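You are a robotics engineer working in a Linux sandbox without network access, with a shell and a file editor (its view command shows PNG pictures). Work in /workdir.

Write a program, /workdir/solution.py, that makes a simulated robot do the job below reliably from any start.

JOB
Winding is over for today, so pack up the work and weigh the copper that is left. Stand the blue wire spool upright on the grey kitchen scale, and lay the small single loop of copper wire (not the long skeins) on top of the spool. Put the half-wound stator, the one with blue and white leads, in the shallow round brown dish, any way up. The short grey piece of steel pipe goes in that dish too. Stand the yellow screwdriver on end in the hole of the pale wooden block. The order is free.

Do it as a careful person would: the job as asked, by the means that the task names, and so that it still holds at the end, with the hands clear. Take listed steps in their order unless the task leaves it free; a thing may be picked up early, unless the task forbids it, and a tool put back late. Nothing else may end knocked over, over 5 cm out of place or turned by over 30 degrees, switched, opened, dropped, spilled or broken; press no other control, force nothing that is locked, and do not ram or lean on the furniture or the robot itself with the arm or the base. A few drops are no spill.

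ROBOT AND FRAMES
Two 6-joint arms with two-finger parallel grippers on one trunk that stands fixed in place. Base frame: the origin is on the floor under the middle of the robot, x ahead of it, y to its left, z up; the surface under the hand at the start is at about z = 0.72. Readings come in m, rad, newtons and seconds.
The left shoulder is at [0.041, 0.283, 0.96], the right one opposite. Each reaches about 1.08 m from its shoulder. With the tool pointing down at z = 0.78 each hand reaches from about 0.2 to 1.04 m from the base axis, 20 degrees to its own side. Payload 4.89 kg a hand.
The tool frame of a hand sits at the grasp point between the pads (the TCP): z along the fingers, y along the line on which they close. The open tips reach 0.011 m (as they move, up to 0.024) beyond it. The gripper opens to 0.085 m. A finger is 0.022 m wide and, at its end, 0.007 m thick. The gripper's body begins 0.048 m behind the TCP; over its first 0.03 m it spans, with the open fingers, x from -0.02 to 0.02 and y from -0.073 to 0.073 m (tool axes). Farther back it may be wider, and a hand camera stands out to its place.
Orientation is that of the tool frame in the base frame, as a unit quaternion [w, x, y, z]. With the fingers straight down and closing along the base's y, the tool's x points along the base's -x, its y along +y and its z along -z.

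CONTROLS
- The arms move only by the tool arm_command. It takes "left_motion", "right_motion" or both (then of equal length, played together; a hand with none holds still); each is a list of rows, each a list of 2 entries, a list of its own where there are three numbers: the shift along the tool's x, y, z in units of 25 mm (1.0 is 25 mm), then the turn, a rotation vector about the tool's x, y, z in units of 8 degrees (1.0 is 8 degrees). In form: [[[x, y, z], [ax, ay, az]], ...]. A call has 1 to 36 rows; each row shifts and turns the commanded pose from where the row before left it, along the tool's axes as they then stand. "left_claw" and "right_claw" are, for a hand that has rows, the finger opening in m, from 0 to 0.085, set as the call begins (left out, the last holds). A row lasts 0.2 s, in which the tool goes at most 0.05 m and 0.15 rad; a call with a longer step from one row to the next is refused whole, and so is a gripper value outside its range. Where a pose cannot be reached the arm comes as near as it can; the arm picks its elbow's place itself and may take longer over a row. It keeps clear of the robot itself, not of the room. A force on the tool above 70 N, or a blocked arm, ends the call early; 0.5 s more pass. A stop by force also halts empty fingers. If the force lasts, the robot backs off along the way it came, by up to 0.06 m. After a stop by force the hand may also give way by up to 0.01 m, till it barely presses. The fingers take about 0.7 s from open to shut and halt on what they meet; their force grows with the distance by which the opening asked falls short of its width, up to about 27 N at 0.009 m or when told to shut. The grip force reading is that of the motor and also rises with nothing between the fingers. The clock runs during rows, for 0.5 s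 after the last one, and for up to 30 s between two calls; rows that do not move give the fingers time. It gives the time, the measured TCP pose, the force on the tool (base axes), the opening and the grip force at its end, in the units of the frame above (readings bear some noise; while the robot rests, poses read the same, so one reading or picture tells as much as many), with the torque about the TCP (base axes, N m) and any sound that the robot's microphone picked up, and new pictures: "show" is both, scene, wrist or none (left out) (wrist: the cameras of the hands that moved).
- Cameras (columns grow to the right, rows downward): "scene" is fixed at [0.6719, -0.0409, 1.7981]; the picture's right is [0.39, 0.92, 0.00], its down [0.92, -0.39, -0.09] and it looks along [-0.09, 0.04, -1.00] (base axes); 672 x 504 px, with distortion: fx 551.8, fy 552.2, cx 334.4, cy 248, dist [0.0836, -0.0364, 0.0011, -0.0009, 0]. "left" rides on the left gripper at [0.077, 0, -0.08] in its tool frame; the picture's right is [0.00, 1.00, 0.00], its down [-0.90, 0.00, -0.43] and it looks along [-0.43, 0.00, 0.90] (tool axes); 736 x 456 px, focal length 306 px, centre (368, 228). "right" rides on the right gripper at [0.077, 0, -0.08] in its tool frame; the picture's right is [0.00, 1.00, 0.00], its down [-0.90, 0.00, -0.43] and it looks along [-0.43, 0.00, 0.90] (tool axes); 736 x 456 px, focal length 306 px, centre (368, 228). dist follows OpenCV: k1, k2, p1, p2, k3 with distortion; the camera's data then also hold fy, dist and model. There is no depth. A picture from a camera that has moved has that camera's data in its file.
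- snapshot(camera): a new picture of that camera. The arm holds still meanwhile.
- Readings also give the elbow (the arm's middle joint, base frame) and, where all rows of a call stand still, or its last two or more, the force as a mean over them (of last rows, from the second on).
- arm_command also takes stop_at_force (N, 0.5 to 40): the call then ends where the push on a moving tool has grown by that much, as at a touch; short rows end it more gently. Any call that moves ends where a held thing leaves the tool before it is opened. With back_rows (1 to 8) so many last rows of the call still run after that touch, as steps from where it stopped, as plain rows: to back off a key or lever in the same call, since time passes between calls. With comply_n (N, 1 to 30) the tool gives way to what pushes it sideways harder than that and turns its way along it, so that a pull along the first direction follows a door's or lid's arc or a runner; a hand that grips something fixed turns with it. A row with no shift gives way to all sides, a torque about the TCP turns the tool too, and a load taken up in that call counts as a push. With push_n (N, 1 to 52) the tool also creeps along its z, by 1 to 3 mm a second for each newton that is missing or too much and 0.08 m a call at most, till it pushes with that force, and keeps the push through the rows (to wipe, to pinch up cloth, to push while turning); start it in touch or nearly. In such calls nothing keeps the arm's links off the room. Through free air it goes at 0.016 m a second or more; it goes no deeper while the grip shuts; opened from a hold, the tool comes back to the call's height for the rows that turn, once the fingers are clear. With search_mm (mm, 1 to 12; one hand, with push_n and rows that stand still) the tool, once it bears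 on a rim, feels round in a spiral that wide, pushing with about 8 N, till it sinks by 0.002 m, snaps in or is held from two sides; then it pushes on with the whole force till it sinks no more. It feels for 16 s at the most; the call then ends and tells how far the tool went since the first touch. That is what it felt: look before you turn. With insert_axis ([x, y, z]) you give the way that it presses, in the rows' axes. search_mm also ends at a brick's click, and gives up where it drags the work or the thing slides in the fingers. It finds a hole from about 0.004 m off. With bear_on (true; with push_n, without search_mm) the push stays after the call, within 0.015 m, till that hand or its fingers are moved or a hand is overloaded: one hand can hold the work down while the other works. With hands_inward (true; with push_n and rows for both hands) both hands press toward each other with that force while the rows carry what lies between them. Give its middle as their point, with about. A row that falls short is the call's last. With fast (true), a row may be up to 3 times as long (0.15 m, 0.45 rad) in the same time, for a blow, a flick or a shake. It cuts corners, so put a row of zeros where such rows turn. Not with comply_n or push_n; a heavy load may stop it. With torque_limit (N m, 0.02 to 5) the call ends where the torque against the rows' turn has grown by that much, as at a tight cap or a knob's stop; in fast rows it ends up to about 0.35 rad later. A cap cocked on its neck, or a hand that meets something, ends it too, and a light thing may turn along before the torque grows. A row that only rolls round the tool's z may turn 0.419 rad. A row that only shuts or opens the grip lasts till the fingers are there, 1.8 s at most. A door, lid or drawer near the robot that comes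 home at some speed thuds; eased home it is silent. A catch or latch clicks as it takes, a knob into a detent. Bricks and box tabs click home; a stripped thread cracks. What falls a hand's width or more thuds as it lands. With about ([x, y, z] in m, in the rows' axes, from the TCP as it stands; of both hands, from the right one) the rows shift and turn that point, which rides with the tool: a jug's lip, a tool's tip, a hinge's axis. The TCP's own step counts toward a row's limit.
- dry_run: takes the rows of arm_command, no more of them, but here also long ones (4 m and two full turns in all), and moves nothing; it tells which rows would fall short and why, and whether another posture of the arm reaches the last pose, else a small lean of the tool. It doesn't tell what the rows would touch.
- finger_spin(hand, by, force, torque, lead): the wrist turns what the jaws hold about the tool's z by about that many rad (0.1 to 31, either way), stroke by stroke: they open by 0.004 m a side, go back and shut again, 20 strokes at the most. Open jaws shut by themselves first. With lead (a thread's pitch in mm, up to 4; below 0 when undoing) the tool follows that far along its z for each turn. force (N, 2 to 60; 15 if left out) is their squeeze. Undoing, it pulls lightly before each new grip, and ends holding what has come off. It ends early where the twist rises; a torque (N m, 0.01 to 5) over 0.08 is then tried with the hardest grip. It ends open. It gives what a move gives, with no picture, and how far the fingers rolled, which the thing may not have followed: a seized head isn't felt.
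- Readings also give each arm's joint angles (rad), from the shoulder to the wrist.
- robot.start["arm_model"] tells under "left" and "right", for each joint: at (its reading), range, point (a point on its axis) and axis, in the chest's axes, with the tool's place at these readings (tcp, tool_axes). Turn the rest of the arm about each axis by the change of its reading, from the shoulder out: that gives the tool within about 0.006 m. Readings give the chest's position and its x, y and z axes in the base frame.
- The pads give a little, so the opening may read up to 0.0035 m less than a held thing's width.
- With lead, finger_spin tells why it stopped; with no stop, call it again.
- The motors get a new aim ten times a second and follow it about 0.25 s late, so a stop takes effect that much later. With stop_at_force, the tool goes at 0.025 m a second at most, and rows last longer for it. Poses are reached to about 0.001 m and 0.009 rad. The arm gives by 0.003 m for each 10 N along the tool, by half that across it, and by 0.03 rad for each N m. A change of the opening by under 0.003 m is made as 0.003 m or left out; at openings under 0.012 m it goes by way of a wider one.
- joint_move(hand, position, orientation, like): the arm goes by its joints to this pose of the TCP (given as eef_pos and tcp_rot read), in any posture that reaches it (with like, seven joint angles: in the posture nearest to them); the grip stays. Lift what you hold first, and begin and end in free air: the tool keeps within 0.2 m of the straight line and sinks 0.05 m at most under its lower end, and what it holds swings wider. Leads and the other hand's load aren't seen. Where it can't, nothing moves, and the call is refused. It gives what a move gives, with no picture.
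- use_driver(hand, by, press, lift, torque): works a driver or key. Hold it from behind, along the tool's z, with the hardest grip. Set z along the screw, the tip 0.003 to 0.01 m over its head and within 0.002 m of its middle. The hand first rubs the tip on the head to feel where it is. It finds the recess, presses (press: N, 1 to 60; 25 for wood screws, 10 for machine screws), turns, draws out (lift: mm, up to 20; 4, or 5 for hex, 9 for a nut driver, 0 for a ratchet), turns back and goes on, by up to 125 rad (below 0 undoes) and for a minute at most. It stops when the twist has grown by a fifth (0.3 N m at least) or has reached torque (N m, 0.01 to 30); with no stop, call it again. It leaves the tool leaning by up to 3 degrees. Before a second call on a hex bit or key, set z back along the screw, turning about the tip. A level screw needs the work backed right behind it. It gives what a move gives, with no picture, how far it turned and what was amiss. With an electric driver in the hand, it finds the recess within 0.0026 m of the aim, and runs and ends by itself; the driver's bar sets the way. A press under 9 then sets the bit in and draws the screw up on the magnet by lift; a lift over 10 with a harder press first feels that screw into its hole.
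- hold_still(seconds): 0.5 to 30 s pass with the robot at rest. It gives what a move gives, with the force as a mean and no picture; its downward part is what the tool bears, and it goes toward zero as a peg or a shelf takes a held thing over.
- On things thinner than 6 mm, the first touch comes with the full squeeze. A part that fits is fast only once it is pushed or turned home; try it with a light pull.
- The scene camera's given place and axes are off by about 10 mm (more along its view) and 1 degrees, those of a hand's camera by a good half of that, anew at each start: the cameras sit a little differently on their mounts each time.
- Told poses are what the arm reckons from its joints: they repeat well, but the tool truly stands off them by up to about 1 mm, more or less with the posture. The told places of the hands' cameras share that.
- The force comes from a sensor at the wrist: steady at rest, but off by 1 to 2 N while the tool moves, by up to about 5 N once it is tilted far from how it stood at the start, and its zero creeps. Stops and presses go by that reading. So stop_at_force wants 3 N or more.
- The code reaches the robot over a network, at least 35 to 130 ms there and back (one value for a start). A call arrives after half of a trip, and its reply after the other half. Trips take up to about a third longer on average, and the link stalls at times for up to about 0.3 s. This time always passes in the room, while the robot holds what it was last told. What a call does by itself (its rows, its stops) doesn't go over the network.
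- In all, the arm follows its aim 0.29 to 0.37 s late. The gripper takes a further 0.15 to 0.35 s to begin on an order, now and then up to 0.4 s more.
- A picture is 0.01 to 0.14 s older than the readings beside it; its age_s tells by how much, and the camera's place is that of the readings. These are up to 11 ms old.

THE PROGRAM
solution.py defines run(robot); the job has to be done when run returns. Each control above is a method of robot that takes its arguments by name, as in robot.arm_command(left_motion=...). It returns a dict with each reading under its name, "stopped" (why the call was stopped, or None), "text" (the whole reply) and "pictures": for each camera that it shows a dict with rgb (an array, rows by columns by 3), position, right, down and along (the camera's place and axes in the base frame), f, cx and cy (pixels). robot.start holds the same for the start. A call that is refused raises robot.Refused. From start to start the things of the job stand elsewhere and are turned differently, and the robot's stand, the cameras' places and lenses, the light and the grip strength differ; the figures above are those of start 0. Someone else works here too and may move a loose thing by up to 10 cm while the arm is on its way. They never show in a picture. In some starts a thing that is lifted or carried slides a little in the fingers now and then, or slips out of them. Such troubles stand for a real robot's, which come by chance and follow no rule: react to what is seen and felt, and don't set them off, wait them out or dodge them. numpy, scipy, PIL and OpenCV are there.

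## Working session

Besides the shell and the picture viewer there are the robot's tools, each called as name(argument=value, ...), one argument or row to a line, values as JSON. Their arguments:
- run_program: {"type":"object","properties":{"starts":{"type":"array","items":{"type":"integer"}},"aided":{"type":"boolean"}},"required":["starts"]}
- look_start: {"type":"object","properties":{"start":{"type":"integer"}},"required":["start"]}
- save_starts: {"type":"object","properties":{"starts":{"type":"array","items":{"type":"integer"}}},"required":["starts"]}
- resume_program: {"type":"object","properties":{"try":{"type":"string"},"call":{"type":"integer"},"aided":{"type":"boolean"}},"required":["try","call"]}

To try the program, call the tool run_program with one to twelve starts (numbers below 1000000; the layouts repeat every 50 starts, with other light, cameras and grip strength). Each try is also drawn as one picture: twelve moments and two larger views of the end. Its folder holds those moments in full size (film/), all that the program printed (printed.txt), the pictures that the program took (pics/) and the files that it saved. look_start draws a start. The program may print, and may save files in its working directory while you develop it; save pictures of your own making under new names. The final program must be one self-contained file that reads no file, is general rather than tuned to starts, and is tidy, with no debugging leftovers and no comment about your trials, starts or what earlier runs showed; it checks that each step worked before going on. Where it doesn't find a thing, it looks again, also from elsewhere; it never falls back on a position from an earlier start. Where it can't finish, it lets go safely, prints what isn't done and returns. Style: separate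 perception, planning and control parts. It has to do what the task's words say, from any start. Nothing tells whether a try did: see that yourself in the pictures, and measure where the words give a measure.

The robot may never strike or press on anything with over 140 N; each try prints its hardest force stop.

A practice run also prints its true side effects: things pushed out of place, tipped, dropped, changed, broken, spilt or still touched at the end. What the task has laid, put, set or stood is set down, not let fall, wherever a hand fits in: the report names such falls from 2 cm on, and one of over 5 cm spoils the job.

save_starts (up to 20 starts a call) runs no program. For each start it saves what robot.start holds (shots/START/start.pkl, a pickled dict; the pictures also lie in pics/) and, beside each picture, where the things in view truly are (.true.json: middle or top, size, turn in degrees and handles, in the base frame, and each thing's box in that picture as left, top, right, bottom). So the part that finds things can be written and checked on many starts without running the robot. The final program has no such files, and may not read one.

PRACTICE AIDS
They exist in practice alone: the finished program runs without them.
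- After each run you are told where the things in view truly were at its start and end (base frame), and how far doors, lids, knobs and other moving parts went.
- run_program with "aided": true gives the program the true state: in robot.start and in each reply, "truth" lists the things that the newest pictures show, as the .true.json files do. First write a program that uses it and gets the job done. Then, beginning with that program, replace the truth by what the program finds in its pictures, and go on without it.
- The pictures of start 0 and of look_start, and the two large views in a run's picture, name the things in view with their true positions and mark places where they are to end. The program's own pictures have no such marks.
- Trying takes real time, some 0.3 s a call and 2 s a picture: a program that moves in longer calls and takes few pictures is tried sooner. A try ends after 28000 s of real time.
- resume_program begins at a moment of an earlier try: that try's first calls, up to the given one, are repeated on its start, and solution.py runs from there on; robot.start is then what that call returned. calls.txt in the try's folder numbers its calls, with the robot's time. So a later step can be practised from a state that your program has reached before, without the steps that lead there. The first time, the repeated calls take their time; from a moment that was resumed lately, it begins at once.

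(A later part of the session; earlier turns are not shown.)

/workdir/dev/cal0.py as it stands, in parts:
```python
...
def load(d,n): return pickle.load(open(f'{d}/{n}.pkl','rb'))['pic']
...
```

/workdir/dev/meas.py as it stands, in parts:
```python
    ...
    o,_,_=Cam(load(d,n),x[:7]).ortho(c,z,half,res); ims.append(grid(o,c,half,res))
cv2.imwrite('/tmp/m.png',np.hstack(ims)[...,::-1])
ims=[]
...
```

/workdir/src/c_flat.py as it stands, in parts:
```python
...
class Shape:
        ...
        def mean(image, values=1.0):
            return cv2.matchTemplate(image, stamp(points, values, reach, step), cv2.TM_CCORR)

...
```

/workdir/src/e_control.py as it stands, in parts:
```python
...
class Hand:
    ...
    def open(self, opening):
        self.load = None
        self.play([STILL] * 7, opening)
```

```bash
cd /workdir; cat src/f_plan.py
```

```text
# ======================================================================
# Planning
# ======================================================================

# The radius and the height of each thing as it stands or lies.
SIZES = {"spool": (0.063, 0.088), "scale": (0.11, 0.018), "dish": (0.101, 0.04), "block": (0.07, 0.045),
         "loop": (0.041, 0.008), "pipe": (0.022, 0.017), "stator": (0.055, 0.135), "screwdriver": (0.1, 0.022)}
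# For things that others can rest on: how far from their middle, and how high over their foot.
TOPS = {"spool": (0.05, 0.088), "scale": (0.095, 0.018), "dish": (0.09, 0.007), "block": (0.06, 0.045)}
WORK_CENTRE, WORK_HALF = np.array([0.62, 0.0, 0.0]), 0.46
# Views of the left hand, mirrored for the right: aim x, aim y, distance, tool yaw, slant of the sight line.
SURVEY = ((0.40, 0.14, 0.38, 0, 0), (0.52, 0.08, 0.30, -80, 20), (0.62, 0.16, 0.36, 60, 15),
          (0.76, 0.06, 0.30, 0, 38), (0.78, 0.10, 0.34, -70, 15), (0.82, 0.14, 0.36, 0, 5))


class Lost(Setback):
    """A thing is nowhere to be seen, though the whole bench has been searched."""


class Bench:
    """Knows where things are, and moves the hands about to find out."""

    def __init__(self, robot):
        readings = dict(robot.start)
        self.hands = [Hand(robot, side, readings) for side in ("left", "right")]
        self.table = NOMINAL_TABLE
        self.overview, self.close_up = [], []
        self.seen = {}
        self.expected = {}

    @property
    def travel_height(self):
        return self.table + 0.24

    def other(self, hand):
        return self.hands[hand is self.hands[0]]

    def hands_for(self, point):
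        """Both hands, the one on the point's side first."""
        return self.hands if point[1] > -0.03 else self.hands[::-1]

    def rise(self, hand):
        if hand.pose.point[2] < self.travel_height - 0.01:
            hand.approach(hand.pose.at_height(self.travel_height))

    def park(self, hand):
        aside = Pose(np.array([0.45, 0.47 * hand.outward, self.table + 0.3]), downward())
        if not hand.is_at(aside):
            self.rise(hand)
            hand.approach(aside, WIDE_OPEN)

    def call(self, hand):
        """Make room for this hand, unless the other one is busy."""
        if not self.other(hand).load:
            self.park(self.other(hand))

    def look(self, hand, aim, distance, yaw, slant):
        """A view of `aim` along a line that slants toward the heading `yaw`."""
        axes = downward(yaw, slant - 13)
        pose = Pose(aim - distance * downward(yaw, slant)[:, 2] - axes @ CAMERA_IN_TOOL, axes)
        self.call(hand)
        if hand.pose.point[2] < self.table + 0.16:
            self.rise(hand)
        hand.approach(pose, WIDE_OPEN)
        return hand.view(self.other(hand).fingers() if self.other(hand).load else ())

    def survey(self, hands, variation=0):
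        """Look over the whole bench; each variation does it from other places."""
        self.overview = []
        for hand in hands:
            for x, y, distance, yaw, slant in SURVEY:
                aim = np.array([x - 0.04 * variation, (y + 0.1 * variation) * hand.outward, self.table])
                self.overview.append(self.look(hand, aim, distance + 0.04 * variation, yaw * hand.outward, slant))

    def start(self):
        """Survey the bench, calibrate the cameras on it, and note where the large things are."""
        self.survey(self.hands[::-1])
        errors, self.table = calibrate(self.overview)
        for hand in self.hands:
            hand.mount_error = errors[hand.side]
        for name in ("spool", "scale", "dish", "block", "stator"):
            for sighting in self.clues(name)[:1]:
                if sighting.score >= SURE[name]:
                    self.seen[name] = sighting

    def clues(self, name):
        """The places where the overview shows something like this thing."""
        if name == "stator":
            return find_stator(self.overview, WORK_CENTRE, WORK_HALF, self.table, count=3)
        return find_shape(SHAPES[name], self.overview, WORK_CENTRE, WORK_HALF, self.table, count=5)

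    def foot(self, name):
        """The height on which a level thing rests."""
        return self.seen[name].point[2] - SHAPES[name].rise

    def support(self, name, point):
        """The height of what the named thing would rest on at this point."""
        return max([self.table] + [self.foot(base) + height for base, (radius, height) in TOPS.items()
                                   if base in self.seen and base != name and (name not in TOPS or name == "spool")
                                   and level_distance(point, self.seen[base].point) < radius])

    def examine(self, name, point, hand):
        """Look closely about a point, and give the best sighting of the thing there, if any."""
        distance = 0.25 if name in ("pipe", "loop") else 0.29 if name in ("stator", "spool", "screwdriver") else 0.35
        angles = ((-55, 5), (0, 10), (55, 5)) if name == "pipe" else ((-55, 22), (0, 8), (55, 22))
        aim = at_height(point, self.support(name, point) + SIZES[name][1] / 2)
        self.close_up = [self.look(hand, aim, distance, yaw * hand.outward, slant) for yaw, slant in angles]
        supports = {self.support(name, place) for place in level_grid(point, 0.12, 0, 0.02).reshape(-1, 3)}
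        sightings = [sighting for support in supports for sighting in find(name, self.close_up, point, 0.125, support)
                     if name in ("stator", "screwdriver") or self.support(name, sighting.point) == support]
        return next((sighting for sighting in best_first(sightings) if sighting.score >= SURE[name]), None)

    def places_for(self, name, hands):
        """Where to look for a thing: where it should be, then wherever a survey shows its like."""
        if name in self.expected:
            yield self.expected.pop(name)
        if name in self.seen:
            yield middle_of(name, self.seen[name])
        else:
            yield from (clue.point for clue in self.clues(name)[:2])
        for variation in (0, 1):
            print(f"Looking over the bench for the {name}.")
            self.survey(hands, variation)
            yield from (clue.point for clue in self.clues(name)[:3])

    def locate(self, name):
        free = [hand for hand in self.hands if not hand.load]
        for point in self.places_for(name, free):
            hand = next(hand for hand in self.hands_for(point) if hand in free)
            sighting = self.examine(name, point, hand)
            if sighting and level_distance(middle_of(name, sighting), point) > 0.04:
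                sighting = self.examine(name, middle_of(name, sighting), hand)
            if sighting:
                self.seen[name] = sighting
                return sighting
        raise Lost(f"the {name} was not found")

    def still_there(self, name, hand):
        return match_in_place(name, hand.view(), self.seen[name]) >= 0.8 * SURE[name]

    def clear_height(self, name, start, end):
        """The height at which the foot of a carried thing passes over all that is on its way."""
        tops = [self.support(other, sighting.point) + SIZES[other][1] for other, sighting in self.seen.items()
                if other != name and distance_to_way(middle_of(other, sighting), start, end) < SIZES[other][0] + 0.07]
        return max(tops + [self.table + 0.025]) + 0.016


def middle_of(name, sighting):
    return sighting.place([0, 0, 0.097]) if name == "screwdriver" else sighting.point


class Transfer:
    """One thing that is to be taken up and set down on or in a target."""
    thing = target = goal = None
    opening = None          # of the fingers, to pass round the thing
    squeeze = 0.0           # the opening that is asked for to hold it
    widths = None           # between which the fingers stand while they hold it
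    hang = 0.028            # how far its foot is under the tool's origin
    hover = 0.07            # how far above the grasp the hand takes its last look
    touch = 4               # the force at which a guarded move stops
    stays_visible = True

    def __init__(self, bench):
        self.bench, self.hand = bench, None
        self.inside = None      # the thing's frame, told in the tool's
        self.misses = []
        self.headroom = 0.0

    def grasps(self, thing, hand):
        """Tool poses at which the hand can take the thing, best first."""
        raise NotImplementedError

    def hull(self, thing):
        """Points about the thing as it lies."""
        raise NotImplementedError

    def drop_pose(self, target, held):
        """The tool's pose when the thing rests at its goal, given the pose in which it is carried."""
        raise NotImplementedError

    def is_done(self):
        raise NotImplementedError

    def carried(self, thing, grasp):
        """The tool's pose once the thing is ready to be lifted."""
        return grasp

    def lift(self, thing, hand):
        hand.move(self.carried(thing, hand.pose).shifted(0.02 * UP), pace=0.004)

    def route(self, held, drop):
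        """The way from where the thing was taken to just above its goal."""
        height = self.bench.clear_height(self.thing, held.point, drop.point) + self.hang + self.headroom
        height = max(height, held.point[2], drop.point[2] + 0.018)
        return [held.at_height(height), drop.at_height(height)]

    def hands(self, point, target):
        return self.bench.hands_for(point)

    def plan(self, thing, target):
        """The first hand and grasp that reach all the way, leaving out those that have failed here."""
        point = middle_of(self.thing, thing)
        self.misses = [miss for miss in self.misses if level_distance(miss[0], point) < 0.01]
        choices = [(hand, number, grasp) for hand in self.hands(point, target)
                   for number, grasp in enumerate(self.grasps(thing, hand))]
        for hand, number, grasp in sorted(choices, key=lambda c: sum(m[1:] == c[:2] for m in self.misses)):
            self.bench.call(hand)
            self.inside = grasp.relative(thing)
            held = self.carried(thing, grasp)
            drop = self.drop_pose(target, held)
            if hand.reaches([*self.way_in(grasp), grasp, *self.route(held, drop), drop]):
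                self.misses.append((point, hand, number))
                return hand, grasp
        raise Setback("no hand reaches it")

    def way_in(self, grasp):
        """A pose high over the grasp, and the one from which the fingers go straight in."""
        hovering = grasp.shifted(-self.hover * grasp.axes[:, 2])
        return hovering.at_height(max(hovering.point[2], self.bench.table + 0.17)), hovering

    def take(self, thing, hand, grasp):
        overhead, hovering = self.way_in(grasp)
        hand.move(overhead, opening=self.opening)
        hand.move(hovering, touch=self.touch)
        if not self.bench.still_there(self.thing, hand):
            raise Setback("it is no longer where it was seen")
        self.reach_in(hand, grasp)
        hand.grip(self.squeeze, self.widths, self.hull(thing))

    def reach_in(self, hand, grasp):
        if hand.feel(grasp, touch=self.touch) and np.linalg.norm(hand.pose.point - grasp.point) > 0.005:
            raise Setback("the fingers met something above it")

    def carry(self, hand):
        """Bring the thing over its goal, and find the target anew if it has been moved meanwhile."""
        held = hand.pose
        for _ in range(2):
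            drop = self.drop_pose(self.bench.seen[self.target], held)
            route = self.route(held, drop)
            if hand.feel(*route, touch=self.touch + 2, pace=0.04) or not hand.is_at(route[-1]):
                self.headroom += 0.05
                raise Setback("its way was barred")
            if self.bench.still_there(self.target, hand):
                return drop
            hand.move(route[0], touch=self.touch + 2)
            self.bench.locate(self.target)
            self.bench.call(hand)
        raise Setback(f"the {self.target} is not where it was seen")

    def set_down(self, hand, drop):
        if not hand.feel(drop.shifted(-0.05 * UP), touch=self.touch) or hand.pose.point[2] > drop.point[2] + 0.02:
            raise Setback("it did not come to rest at the height of its goal")

    def release(self, hand):
        hand.open(self.opening)
        hand.approach(hand.pose.shifted(-0.05 * hand.pose.axes[:, 2]))

    def perform(self):
        target = self.bench.locate(self.target)
        thing = self.bench.locate(self.thing)
        self.hand, grasp = self.plan(thing, target)
        self.take(thing, self.hand, grasp)
        self.misses.pop()
        self.lift(thing, self.hand)
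        self.set_down(self.hand, self.carry(self.hand))
        self.let_go()

    def let_go(self):
        """Leave the thing where the hand is, and draw back."""
        hand, self.hand = self.hand, None
        self.bench.expected[self.thing] = hand.pose.point
        self.release(hand)
        self.bench.rise(hand)

    def put_back(self, hand):
        """Take the thing back the way it came; where that is barred, lower it till it rests."""
        way = hand.load.trail[::-1]
        self.bench.call(hand)
        try:
            if way:
                hand.move(*way[:-1], way[-1].at_height(min(way[-1].point[2] + 0.015, way[0].point[2])))
        finally:
            if hand.load:
                hand.feel(hand.pose.at_height(self.bench.table), touch=self.touch)

    def back_out(self):
        """After a setback: put down what is still held, and draw back."""
        if self.hand and self.hand.load:
            try:
                self.put_back(self.hand)
            except Setback as trouble:
                print(f"While putting the {self.thing} back, {trouble}.")
        if self.hand:
            self.let_go()


def both_ways(yaw):
    """The two tool yaws that close along the same line, the lesser turn first."""
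    return sorted((wrap(yaw), wrap(yaw + 180)), key=abs)


class PipeIntoDish(Transfer):
    thing, target, goal = "pipe", "dish", "the pipe in the dish"
    opening, widths = 0.027, (0.0125, 0.0195)
    stays_visible = False

    def grasps(self, thing, hand):
        return [Pose(thing.point + 0.02 * UP, downward(yaw)) for yaw in both_ways(thing.yaw)]

    def hull(self, thing):
        return cylinder(thing.place([-0.022, 0, 0]), thing.place([0.022, 0, 0]), 0.009)

    def drop_pose(self, target, held):
        """Near the wall, which leaves the middle to the stator."""
        return Pose(at_height(target.point + 0.058 * X, self.bench.table + 0.037), downward())

    def is_done(self):
        return level_distance(self.bench.locate("pipe").point, self.bench.seen["dish"].point) < 0.085


class StatorIntoDish(Transfer):
    """Takes it by the shaft, beside the leads, and rights it on its stub before lifting."""
    thing, target, goal = "stator", "dish", "the stator in the dish"
    opening, widths = 0.05, (0.0105, 0.016)
    hang, touch = 0.106, 5

    def grasps(self, thing, hand):
        shaft = thing.axes[:, 2]
        level = np.cross(UP, shaft) if shaft[2] < 0.97 else thing.axes[:, 1]
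        choices = [tool_axes(-(1 - share) * shaft - share * UP, side * closing)
                   for closing in (thing.axes[:, 1], level) for share in (0, 0.5, 1) for side in (1, -1)]
        return [Pose(thing.place([0, 0, 0.038]) - 0.008 * axes[:, 2], axes)
                for axes in sorted(choices, key=lambda axes: axes[1, 1] < 0) if axes[2, 2] < -0.8]

    def hull(self, thing):
        return np.vstack([thing.place(STATOR_HULL), cylinder(thing.place([0, 0, -0.04]), thing.point, 0.056)])

    @staticmethod
    def righting(thing, grasp):
        tilt = angle_between(thing.axes[:, 2], UP)
        axis = np.cross(thing.axes[:, 2], UP)
        return grasp.arc(axis, tilt if tilt < 40 else 0, thing.place([0, 0, -0.06]))

    def carried(self, thing, grasp):
        return self.righting(thing, grasp)[-1]

    def lift(self, thing, hand):
        way = [pose.shifted(0.002 * UP) for pose in self.righting(thing, hand.pose)]
        hand.move(*way, way[-1].shifted(0.02 * UP), pace=0.004)

    def drop_pose(self, target, held):
        """A little off the middle, away from the pipe."""
        pipe = self.bench.seen.get("pipe", target)
        shaft = target.point + 0.012 * unit(at_height(target.point - pipe.point, 0))
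        return held.shifted(shaft - held.place(self.inside.point)).at_height(self.bench.table + 0.004 + self.hang)

    def is_done(self):
        core = self.bench.locate("stator").place([0, 0, -0.03])
        return level_distance(core, self.bench.seen["dish"].point) < 0.055 and core[2] < self.bench.table + 0.065


class SpoolOntoScale(Transfer):
    """Takes it with one finger in its hole and the other on the rim of its upper flange."""
    thing, target, goal = "spool", "scale", "the spool on the scale"
    opening, widths = 0.066, (0.045, 0.058)
    hang, touch = 0.088, 5
    off_centre = 0.0365
    empty_force = np.zeros(3)

    def grasps(self, thing, hand):
        return [Pose(thing.point + side * self.off_centre * heading(yaw + 90), downward(yaw))
                for side in (hand.outward, -hand.outward) for yaw in (0, 35, -35)]

    def hull(self, thing):
        return cylinder(thing.point, thing.point - self.hang * UP, 0.065)

    def reach_in(self, hand, grasp):
        self.empty_force = hand.rest()
        super().reach_in(hand, grasp)

    def lift(self, thing, hand):
        """Ease it off the cloth, which clings to it, and draw it out from under its neighbours."""
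        for rise in (0.003, 0.001, 0.001, 0.002):
            hand.move(hand.pose.shifted(rise * UP))
            hand.rest(5)
        for _ in range(2):
            hand.move(hand.pose.shifted(0.004 * UP), pace=0.002)
            hand.rest()
        way = unit(at_height(self.pan() - thing.point, 0))
        hand.move(hand.pose.shifted(0.025 * way + 0.006 * UP), pace=0.002, touch=self.touch)
        if level_distance(hand.rest(), self.empty_force) > 2:
            raise Setback("it is caught on something")
        hand.move(hand.pose.shifted(0.025 * way + 0.016 * UP), pace=0.003, touch=self.touch)

    def pan(self):
        """The middle of the scale's pan, clear of its display and its button."""
        return at_height(self.bench.seen["scale"].place([0.022, 0, 0]), self.bench.table + TOPS["scale"][1])

    def drop_pose(self, target, held):
        return held.shifted(self.pan() + self.hang * UP - held.place(self.inside.point))

    def release(self, hand):
        """It can wedge on the finger in its hole: push the finger through till its weight is gone."""
        if not hand.load:
            return super().release(hand)
        hand.approach(hand.pose.shifted(-0.003 * UP))
        hand.open(self.opening)
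        resting = hand.pose
        for _ in range(4):
            hand.feel(resting.shifted(-0.008 * UP), touch=25)
            hand.feel(resting.shifted(0.009 * UP), touch=25)
            if hand.rest()[2] > self.empty_force[2] - 3:
                break
        hand.feel(resting.shifted(0.04 * UP), touch=4)

    def is_done(self):
        spool = self.bench.locate("spool")
        return level_distance(spool.point, self.pan()) < 0.025


class LoopOntoSpool(Transfer):
    """Takes it across its width, with a squeeze from which it springs back."""
    thing, target, goal = "loop", "spool", "the wire loop on the spool"
    opening, squeeze, widths = 0.064, 0.033, (0.025, 0.04)
    hang, touch = 0.024, 3

    def grasps(self, thing, hand):
        return [Pose(thing.place([-0.003, 0, tip_reach(self.opening)]), downward(yaw)) for yaw in both_ways(thing.yaw)]

    def hull(self, thing):
        return cylinder(thing.place([-0.04, 0, 0]), thing.place([0.04, 0, 0]), 0.018)

    def reach_in(self, hand, grasp):
        """The wire is thin and the tips reach farther as they close: close by steps, skimming its support."""
        hand.move(grasp.shifted(0.003 * UP), touch=self.touch, pace=0.004)
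        if not hand.feel(grasp.shifted(-0.012 * UP), touch=self.touch, pace=0.001):
            raise Setback("the fingers did not meet what it lies on")
        floor = hand.pose.point[2] - tip_reach(hand.width) + 0.0003
        for opening in np.linspace(self.opening, self.squeeze, 6)[1:]:
            hand.approach(hand.pose.at_height(floor + tip_reach(opening)), opening)

    def lift(self, thing, hand):
        super().lift(thing, hand)
        hand.rest()
        if hand.grip_force < 0.4:
            raise Setback("the fingers did not keep it")

    def drop_pose(self, target, held):
        return Pose(target.point + self.hang * UP, downward())

    def is_done(self):
        """Handling changes its shape, but on the blue spool its colour tells."""
        spool = self.bench.locate("spool")
        size, middle = reddish_patch(self.bench.close_up, spool.point, 0.058)
        return size > 0.0004 and level_distance(middle, spool.point) < 0.028


class ScrewdriverIntoBlock(Transfer):
    """Sets it in tip first, and leans it on the rim before letting go: from upright it can topple out."""
    thing, target, goal = "screwdriver", "block", "the screwdriver in the block"
    opening, widths = 0.034, (0.015, 0.0245)
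    bore_depth, rest_lean = 0.034, 25
    facing = 0              # the heading from the bore to the wrist that holds it

    def grasps(self, thing, hand):
        """Across the handle, with the camera toward its butt."""
        axes = tool_axes(-UP, np.cross(-UP, thing.axes[:, 2]))
        return [Pose(thing.place([0, 0, length]) - 0.017 * axes[:, 2], axes) for length in (0.133, 0.163, 0.118)]

    def hull(self, thing):
        return cylinder(thing.point, thing.place([0, 0, 0.194]), 0.002)

    def hands(self, point, target):
        return self.bench.hands_for(target.point)

    def plan(self, thing, target):
        outward = self.hands(thing.point, target)[0].outward
        for self.facing in (0, 45 * outward):
            with contextlib.suppress(Setback):
                return super().plan(thing, target)
        self.facing = 90 * outward
        return super().plan(thing, target)

    def pivot(self):
        """The middle of the bore."""
        return at_height(self.bench.seen["block"].point, self.bench.table + TOPS["block"][1] - self.bore_depth / 2)

    def drop_pose(self, target, held):
        """The screwdriver upright, with its tip on the floor of the bore."""
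        axes = tool_axes(UP, heading(self.facing + 90)) @ self.inside.axes.T
        return Pose(self.pivot() - self.bore_depth / 2 * UP - axes @ self.inside.point, axes)

    def route(self, held, drop):
        above = drop.shifted((self.bore_depth + 0.03) * UP)
        return [held.at_height(above.point[2]), Pose(above.point, downward(self.facing)), above]

    def watch(self, observer, yaws):
        """Views of the bore and what is above it, from the observer's side."""
        return [self.bench.look(observer, self.pivot() + 0.05 * UP, 0.36, yaw, 40) for yaw in yaws]

    def carry(self, hand):
        """Bring it over the bore, and aim its tip with the other hand's camera."""
        observer = self.bench.other(hand)
        across = min(both_ways(self.facing + 90), key=lambda yaw: abs(yaw + 60 * observer.outward))
        hand.move(*self.route(hand.pose, self.drop_pose(None, None)), pace=0.02)
        for _ in range(4):
            views = self.watch(observer, [across])
            held = find_held_screwdriver(views, hand.pose.carrying(self.inside))
            if held.score < SURE["held screwdriver"]:
                continue
            self.inside = hand.pose.relative(held)
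            block = find("block", views, self.pivot(), 0.125, self.bench.table)[0]
            self.bench.seen["block"] = block if block.score >= SURE["block"] else self.bench.locate("block")
            drop = self.drop_pose(None, None)
            if level_distance(held.point, self.pivot()) < 0.0025 and angle_between(held.axes[:, 2], UP) < 2.3:
                return drop
            if level_distance(drop.point, hand.pose.point) > 0.02:
                self.bench.park(observer)
            hand.move(drop.shifted((self.bore_depth + 0.025) * UP), pace=0.01)
        raise Setback("its tip could not be aimed at the bore")

    def set_down(self, hand, drop):
        hand.move(drop.at_height(hand.pose.point[2]))
        super().set_down(hand, drop)
        lifted = hand.pose.shifted(0.002 * UP)
        hand.move(lifted, *lifted.arc(heading(self.facing - 90), self.rest_lean, self.pivot()), pace=0.004)
        hand.feel(hand.pose.shifted(-0.012 * hand.pose.carrying(self.inside).axes[:, 2]), touch=3, pace=0.0015)

    def is_done(self):
        observer = self.bench.hands_for(self.pivot())[1]
        views = self.watch(observer, [-90 * observer.outward, -60 * observer.outward])
        return find_standing_screwdriver(views, self.pivot()).score >= SURE["standing screwdriver"]


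ATTEMPTS = 6


def accomplish(transfer, check_first):
    """Try till the transfer is seen to be done, and tell whether it is."""
    for attempt in range(ATTEMPTS):
        try:
            if attempt or not check_first:
                transfer.perform()
            if transfer.is_done():
                return True
            print(f"The {transfer.thing} has not ended where it should.")
        except Setback as trouble:
            print(f"Setback with the {transfer.thing}: {trouble}.")
            transfer.back_out()
            if isinstance(trouble, Lost):
                break
    return False


def run(robot):
    bench = Bench(robot)
    transfers = [kind(bench) for kind in (PipeIntoDish, StatorIntoDish, SpoolOntoScale, LoopOntoSpool,
                                          ScrewdriverIntoBlock)]
    done = dict.fromkeys((transfer.thing for transfer in transfers), False)
    try:
        bench.start()
        for transfer in transfers:
            if done.get(transfer.target, True):
                done[transfer.thing] = accomplish(transfer, check_first=False)
        for transfer in transfers[:-1]:
            if done[transfer.thing] and transfer.stays_visible:
                done[transfer.thing] = accomplish(transfer, check_first=True)
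    except (Setback, robot.Refused) as trouble:
        print(f"Giving up: {trouble}.")
    try:
        for transfer in transfers:
            transfer.back_out()
        for hand in bench.hands:
            bench.park(hand)
    except (Setback, robot.Refused) as trouble:
        print(f"While drawing back, {trouble}.")
    missing = [transfer.goal for transfer in transfers if not done[transfer.thing]]
    print(f"Not done: {', '.join(missing)}." if missing else "The job is done.")
```

```bash
cd /workdir; cat dev/lib.py dev/p2.py dev/z_log.py dev/mk.sh dev/calls.py dev/vw.py; ls -la /tmp/*.pkl; ls runs; ps aux | grep python | head
```

```text
import sys,time; sys.path.insert(0,'/workdir/dev')
from vw import *
exec(''.join(open('/workdir/src/'+f).read() for f in ['a_geometry.py','b_views.py','c_flat.py','d_solid.py','e_control.py','f_plan.py']))
np.set_printoptions(precision=3,suppress=True,linewidth=200)
def get(run):
    L=views(run); out=[]
    for e in L['views']:
        v=View(e['side'],e['pic'],e['blockers'])
        if L['cal']: v.mount(L['cal'][0][0][e['side']])
        v.e=e; v.tag=e['tag']; out.append(v)
    return out,(L['cal'][0][1] if L['cal'] else .7215),L
def masked(v):
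    im=v.rgb.copy(); k=v.clear(); im[...,1]=np.where(k<.5,np.minimum(255,im[...,1].astype(int)+60),im[...,1]); return im
# collects pipe candidates with oriented fused patches
import sys,glob,os; sys.path.insert(0,'dev')
from lib import *
def sets(V):
    i=0
    while i<len(V):
        t=V[i].tag
        if t=='survey':
            n=12 if i+11<len(V) and all(v.tag=='survey' for v in V[i:i+12]) else 6
        elif t.startswith('ex_'): n=3
        else: n=1
        yield t,V[i:i+n]; i+=n
def support(tr,p,z):
    d=tr.get('ceiling fan cover')
    return z+0.007 if d and np.linalg.norm(np.array(d['centre'][:2])-p[:2])<0.09 else z
out=[]
runs=sys.argv[2:]
for run in runs:
    V,z,L=get(run); ns=0; last=None; cnt={}
    for tag,vs in sets(V):
        cnt[tag]=cnt.get(tag,0)+1
        if tag not in('survey','ex_pipe','st_pipe','ex_screwdriver','ex_loop','ex_stator','ex_dish') or cnt[tag]>(2 if tag!='ex_pipe' else 9): continue
        tr=vs[-1].e['truth']; t=np.array(tr['pipe drift']['centre']); yaw=tr['pipe drift'].get('turned',tr['pipe drift'].get('yaw',0))
        if tag=='survey': c,half,n=WORK_CENTRE,WORK_HALF,25
        else: c,half,n=vs[len(vs)//2].on_plane(vs[0].centre-[0,75],z),0.125,6
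        if np.hypot(*c[:2])>1.05: continue
        sup=support(tr,c,z) if tag!='survey' else z
        sh=SHAPES['pipe']; cand=match_shape(sh,vs,c,half,sup+sh.rise,0.0015,np.arange(0,360,10),n)
        cand=[q for q in cand if np.hypot(*q.point[:2])<1.02 and level_distance(q.point,t)>0.022]
        items=[(0,q) for q in cand]
        if np.abs(t-c)[:2].max()<half-0.01 and not(tag in('ex_stator','survey') and t[0]<0.6):
            q=match_shape(sh,vs,t,0.003,support(tr,t,z)+sh.rise,0.001,[yaw+k+d for k in(0,180) for d in(-4,0,4)])[0]; items.append((1,q))
        for lab_,q in items:
            if not lab_: q=match_shape(sh,vs,q.point,0.003,q.point[2],0.001,q.yaw+np.array([-5,0,5]))[0]
            g=q.place(level_grid([0,0],0.042,0,0.001)); P=[];W=[];K=[]
            for v in vs:
                d=v.position-q.point; w=(d[2]/np.linalg.norm(d))**6/(d@d); px=v.project(g); k=sample(v.clear(),px)
                if w*k.mean()>0.1: P.append(sample(cv2.GaussianBlur(v.rgb,(0,0),0.6),px)); W.append(w); K.append(k>.99)
            out.append(dict(run=run,tag=tag,n=cnt[tag],y=lab_,score=q.score,p=q.point,rel=q.point-t,P=P,W=W,K=K))
    print(run,len(out),flush=True)
pickle.dump(out,open(sys.argv[1],'wb'))


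# ---- dev only
import pickle
LOG, TRUTH = [], {}
NAME={'spool':'blue wire spool','scale':'kitchen scale','dish':'ceiling fan cover','block':'pale winding stand','loop':'small copper coil','pipe':'pipe drift','screwdriver':'taped screwdriver','stator':'half-wound stator'}
TAG=['start']
class Spy:
    def __init__(s, robot): s.r = robot; s.start = robot.start; s.Refused = robot.Refused; s.clock = 0
    def __getattr__(s, k):
        f = getattr(s.r, k)
        def g(**a):
            r = f(**a)
            for t in r.get('truth') or []: TRUTH[t['name']] = t
            s.clock = r.get('clock', s.clock)
            if k == 'snapshot': s.pic = r['pictures'][a['camera']]; s.vis = [t['name'] for t in r.get('truth') or []]
            else: CALLS.append((TAG[0], k, {x: (len(y) if isinstance(y, list) else y) for x, y in a.items()}, {x: y for x, y in r.items() if x not in ('pictures', 'truth')}))
            return r
        return g
CALLS = []
def wrapm(cls, name, after=None, tag=None):
    f = getattr(cls, name) if cls else globals()[name]
    def g(*a, **k):
        old = TAG[0]
        if tag: TAG[0] = tag(*a)
        try:
            r = f(*a, **k)
            if after: after(r, *a)
            return r
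        finally: TAG[0] = old
    if cls: setattr(cls, name, g)
    else: globals()[name] = g
def logview(v, hand, *a):
    pic = dict(hand.robot.pic); pic['rgb'] = cv2.imencode('.png', pic['rgb'])[1]
    LOG.append(dict(tag=TAG[0], side=hand.side, pic=pic, p=hand.pose.point, R=hand.pose.axes, w=hand.width, blockers=v.blockers, truth=dict(TRUTH), seen=hand.robot.vis, clock=hand.robot.clock))
def err(name, s):
    t = TRUTH.get(NAME[name])
    if not t: return ' @%.0f,%.0f' % tuple(middle_of(name, s)[:2] * 1e3)
    e = (middle_of(name, s) - t['centre']) * 1e3
    return '(%.0f,%.0f%s)' % (e[0], e[1], ',%.0f' % e[2] if name in ('stator', 'screwdriver') else '')
say = lambda *a: print(*a, end=' ')
wrapm(Hand, 'view', logview)
wrapm(Bench, 'survey', tag=lambda *a: 'survey')
wrapm(Bench, 'examine', lambda r, b, n, *a: say('%s %.2f%s' % (n, r.score, err(n, r)) if r else n + ' NONE'), lambda b, n, *a: 'ex_' + n)
wrapm(Bench, 'still_there', tag=lambda b, n, *a: 'st_' + n)
wrapm(ScrewdriverIntoBlock, 'watch', tag=lambda *a: 'watch')
wrapm(None, 'match_in_place', lambda r, n, *a: say('in:%.2f' % r))
wrapm(None, 'find_held_screwdriver', lambda r, *a: say('held %.2f%s' % (r.score, err('screwdriver', r))))
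wrapm(None, 'find_standing_screwdriver', lambda r, *a: say('stand %.2f %.0f' % (r.score, angle_between(r.axes[:, 2], UP))))
wrapm(None, 'accomplish', lambda r, t, *a: print('=> %s t%.0f' % (r, t.bench.hands[0].robot.clock)))
wrapm(Hand, 'grip', lambda r, h, *a: say('%s w%.1f' % (h.side[0].upper(), h.width * 1e3)))
wrapm(None, 'reddish_patch', lambda r, *a: say('red%.0f' % (r[0] * 1e6)))
wrapm(None, 'find', lambda r, n, *a: FINDS.append((n, a[3], len(LOG), [(q.score, middle_of(n, q)) for q in r])))
FINDS = []
wrapm(Transfer, 'set_down', lambda r, t, h, d: say('dz%.0f' % ((h.pose.point - d.point)[2] * 1e3)))
CAL = []
wrapm(None, 'calibrate', lambda r, *a: (CAL.append(r), print('table %.4f' % r[1])))
_run = run
def run(robot):
    try: _run(Spy(robot))
    finally: pickle.dump(dict(views=LOG, calls=CALLS, cal=CAL, finds=FINDS), open('log.pkl', 'wb'))
#!/bin/sh
cd /workdir; cat src/[a-f]_*.py > solution.py; [ "$1" = final ] || cat dev/z_log.py $2 >> solution.py; python3 -c "exec(open('solution.py').read())" && wc -l solution.py
import pickle,sys,numpy as np
from scipy.spatial.transform import Rotation as Rot
np.set_printoptions(precision=4,suppress=True,linewidth=200)
def show(run,t0,t1,full=False):
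    L=pickle.load(open(f'/workdir/runs/{run}/log.pkl','rb')); clock=0
    for i,(tag,m,a,r) in enumerate(L['calls']):
        clock=r.get('clock',clock)
        if not t0<=clock<=t1: continue
        if m=='dry_run': print(i,'dry',a,r['text'][:300].replace('\n',' ')); continue
        sides=[s for s in('left','right') if s+'_motion' in a] or ['left','right']
        out=''
        for s in sides:
            w,x,y,z=r[s+'_tcp_rot']; R=Rot.from_quat([x,y,z,w]).as_matrix()
            out+=' %s p%s z%s y%s w%.1f f%.0f F%s'%(s[0].upper(),np.array(r[s+'_eef_pos']),R[:,2].round(2),R[:,1].round(2),r[s+'_width']*1e3,r[s+'_finger_force'],np.array(r[s+'_force']).round(1))
        print(i,'t%.0f'%clock,tag[:8],{k.split('_')[-1]:v for k,v in a.items()},out,(r['stopped'] or '')[:40])
        if full: print(r['text'])
if __name__=='__main__': show(sys.argv[1],float(sys.argv[2]),float(sys.argv[3]),len(sys.argv)>4)
import pickle,cv2,numpy as np,sys
sys.path.insert(0,'/workdir/dev')
from lg import sheet,lab
def views(run):
    L=pickle.load(open(f'/workdir/runs/{run}/log.pkl','rb'))
    for e in L['views']: e['pic']['rgb']=cv2.imdecode(e['pic']['rgb'],1)
    return L
if __name__=='__main__':
    ims=[]
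    for a in sys.argv[3:]:
        run,idx=a.split(':'); V=views(run)['views']
        for t in idx.split(','):
            sel=[int(t)] if t.lstrip('-').isdigit() else [i for i,e in enumerate(V) if e['tag']==t]
            ims+=[lab(V[i]['pic']['rgb'],'%s %d %s t%.0f'%(run,i,V[i]['tag'],V[i]['clock'])) for i in sel]
    sheet(ims,int(sys.argv[1]),float(sys.argv[2]))
-rw-r--r-- 1 agent agent      937 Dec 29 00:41 /tmp/cal.pkl
-rw-r--r-- 1 agent agent 63967902 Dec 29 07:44 /tmp/pa.pkl
-rw-r--r-- 1 agent agent 48515123 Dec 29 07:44 /tmp/pb.pkl
003_start0
004_start0
005_start0
006_start1
006_start17
006_start4
006_start5
007_start4
008_start5
008_start7
008_start8
008_start9
009_start8
010_start5
010_start8
011_start8
012_start5
012_start8
013_start5
013_start8
014_start14
014_start15
014_start5
014_start8
015_start15
015_start8
016_start8
017_start15
017_start8
018_start14
018_start15
018_start5
018_start8
019_start0
019_start1
019_start4
019_start5
020_start0
020_start1
020_start4
020_start5
021_start0
022_start0
022_start4
023_start0
023_start1
023_start4
023_start5
024_start0
024_start1
025_start15
025_start17
025_start52
025_start53
025_start54
025_start55
025_start56
025_start58
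025_start59
025_start61
025_start64
025_start72
agent     2880  0.0  0.0   4320  2636 ?        S    07:45   0:00 grep python
```

```bash
cd /workdir; cat > dev/p3.py <<'E'
import sys; sys.path.insert(0,'dev')
from lib import *
D=pickle.load(open('/tmp/pa.pkl','rb'))+pickle.load(open('/tmp/pb.pkl','rb'))
def fuse(d):
    if not d['P']: return np.zeros((85,85,3),np.uint8)
    w=np.array([k*w for k,w in zip(d['K'],d['W'])])[...,None]
    return ((np.array(d['P'])*w).sum(0)/(w.sum(0)+1e-6)).astype(np.uint8)
def show(items,cols=14):
    ims=[]
    for d in items:
        im=cv2.resize(fuse(d),None,fx=1.5,fy=1.5,interpolation=cv2.INTER_CUBIC)
        cv2.putText(im,'%s %s'%(d['run'].split('start')[1],d['tag'][:6]),(1,10),0,.35,(255,255,0),1)
        cv2.putText(im,'%.2f'%d['score'],(1,122),0,.4,(255,255,0),1)
        ims.append(im)
    while len(ims)%cols: ims.append(ims[0]*0)
    cv2.imwrite('/tmp/m.png',np.vstack([np.hstack(ims[i:i+cols]) for i in range(0,len(ims),cols)])[...,::-1])
if __name__=='__main__':
    print(len(D),sum(d['y'] for d in D))
    pos=[d for d in D if d['y'] and d['tag'] in('survey','ex_pipe')]
    neg=sorted([d for d in D if not d['y']],key=lambda d:-d['score'])
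    print(len(pos))
    show(pos[:70]+neg[:56])
E
python3 dev/p3.py
```

```text
1302 62
40
```

View /tmp/m.png

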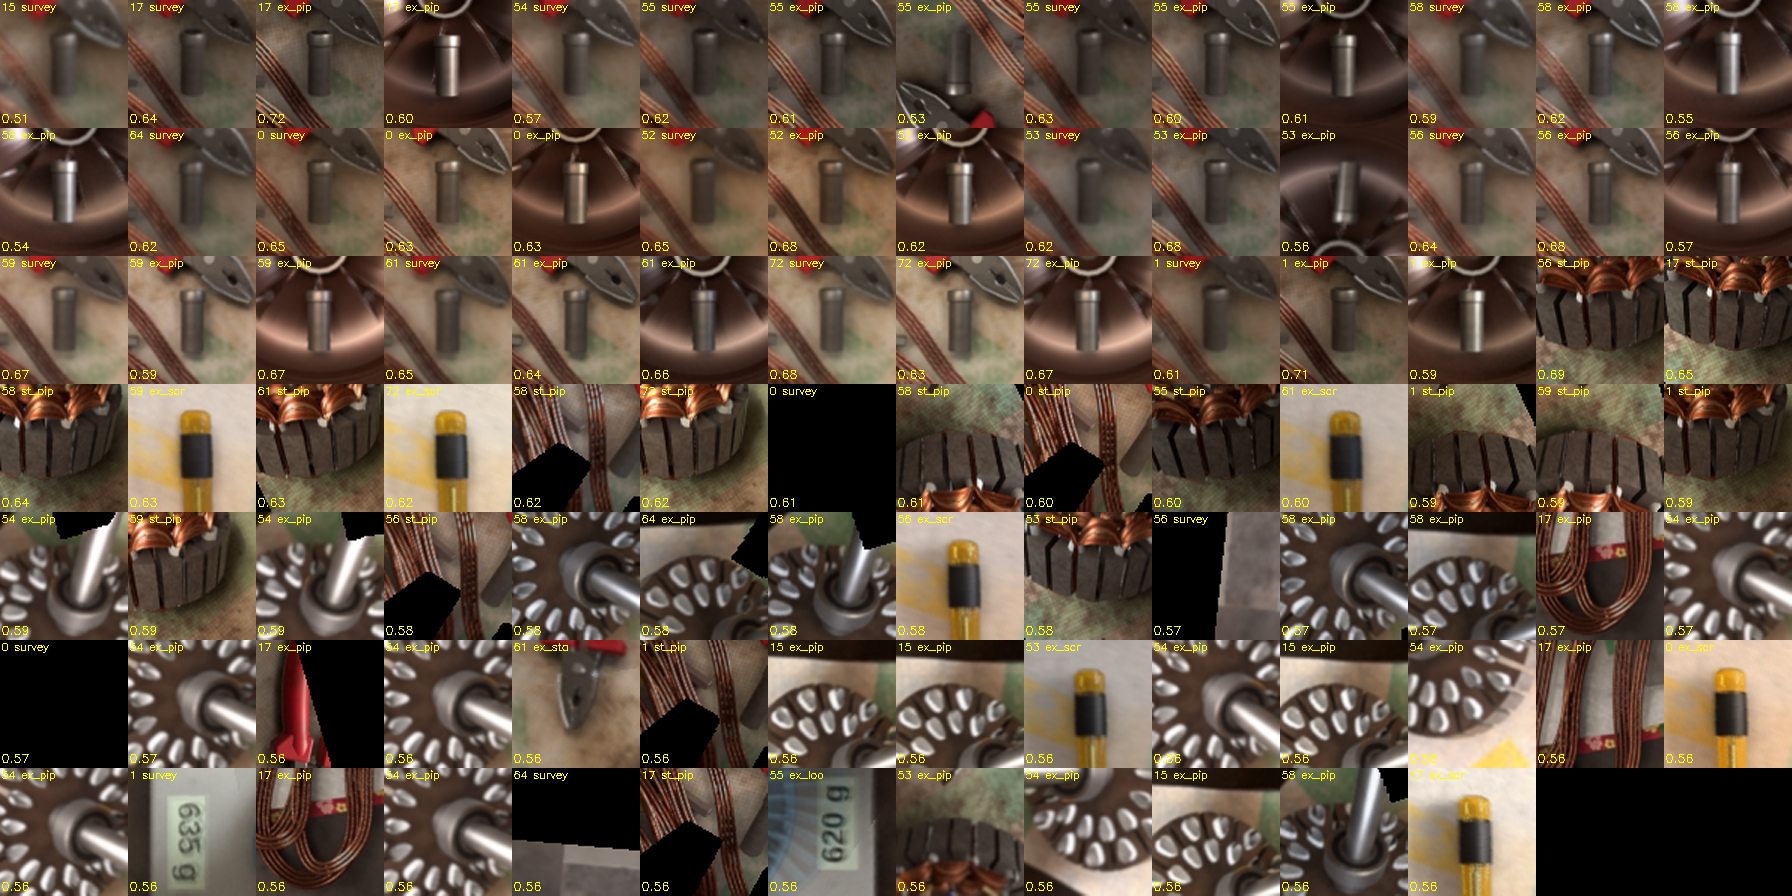

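```bash
cd /workdir; cat > dev/p4.py <<'E'
from p3 import *
def feats(d):
    im=np.log(fuse(d).astype(np.float32)+8); seen=(np.array(d['K']).any(0) if d['P'] else np.zeros((85,85),bool))
    c=np.dstack([im[...,0]-im[...,1],im[...,1]-im[...,2],im.mean(-1)])
    def reg(u0,u1,v0,v1): return c[42+u0:42+u1+1,42+v0:42+v1+1]
    m=lambda *a: reg(*a).mean((0,1))
    inner=m(-18,18,-5,5)
    F=[m(-18,18,10,13)-m(-18,18,2,6),m(-18,18,-13,-10)-m(-18,18,-6,-2),m(23,27,-5,5)-m(12,18,-5,5),m(-27,-23,-5,5)-m(-18,-12,-5,5)]
    body=reg(-6,17,-6,6)[...,2]
    return dict(inner=inner,F=np.array(F),along=(body-body.mean(0)).std(),seen=seen[15:70,28:57].mean(),flank=np.mean([reg(-18,18,a,b)[...,2].std() for a,b in((11,16),(-16,-11))]))
if __name__=='__main__':
    for d in D: d.update(feats(d))
    pos=[d for d in D if d['y']]; neg=sorted([d for d in D if not d['y'] and d['seen']>.9],key=lambda d:-d['score'])
    for d in pos+neg[:40]: print(d['y'],d['run'][9:],d['tag'][:8],'%.2f'%d['score'],d['inner'].round(2),' '.join('%.2f,%.2f,%.2f'%tuple(f) for f in d['F']).replace('0.','.'),'al%.2f s%.2f fl%.2f'%(d['along'],d['seen'],d['flank']))
E
cd dev; cd ..; PYTHONPATH=dev python3 dev/p4.py
```

```text
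Traceback (most recent call last):
  File "/workdir/dev/p4.py", line 1, in <module>
    from p3 import *
  File "/workdir/dev/p3.py", line 2, in <module>
    from lib import *
  File "/workdir/dev/lib.py", line 2, in <module>
    from vw import *
  File "/workdir/dev/vw.py", line 1, in <module>
    import pickle,cv2,numpy as np,sys
ModuleNotFoundError: No module named 'cv2'
```

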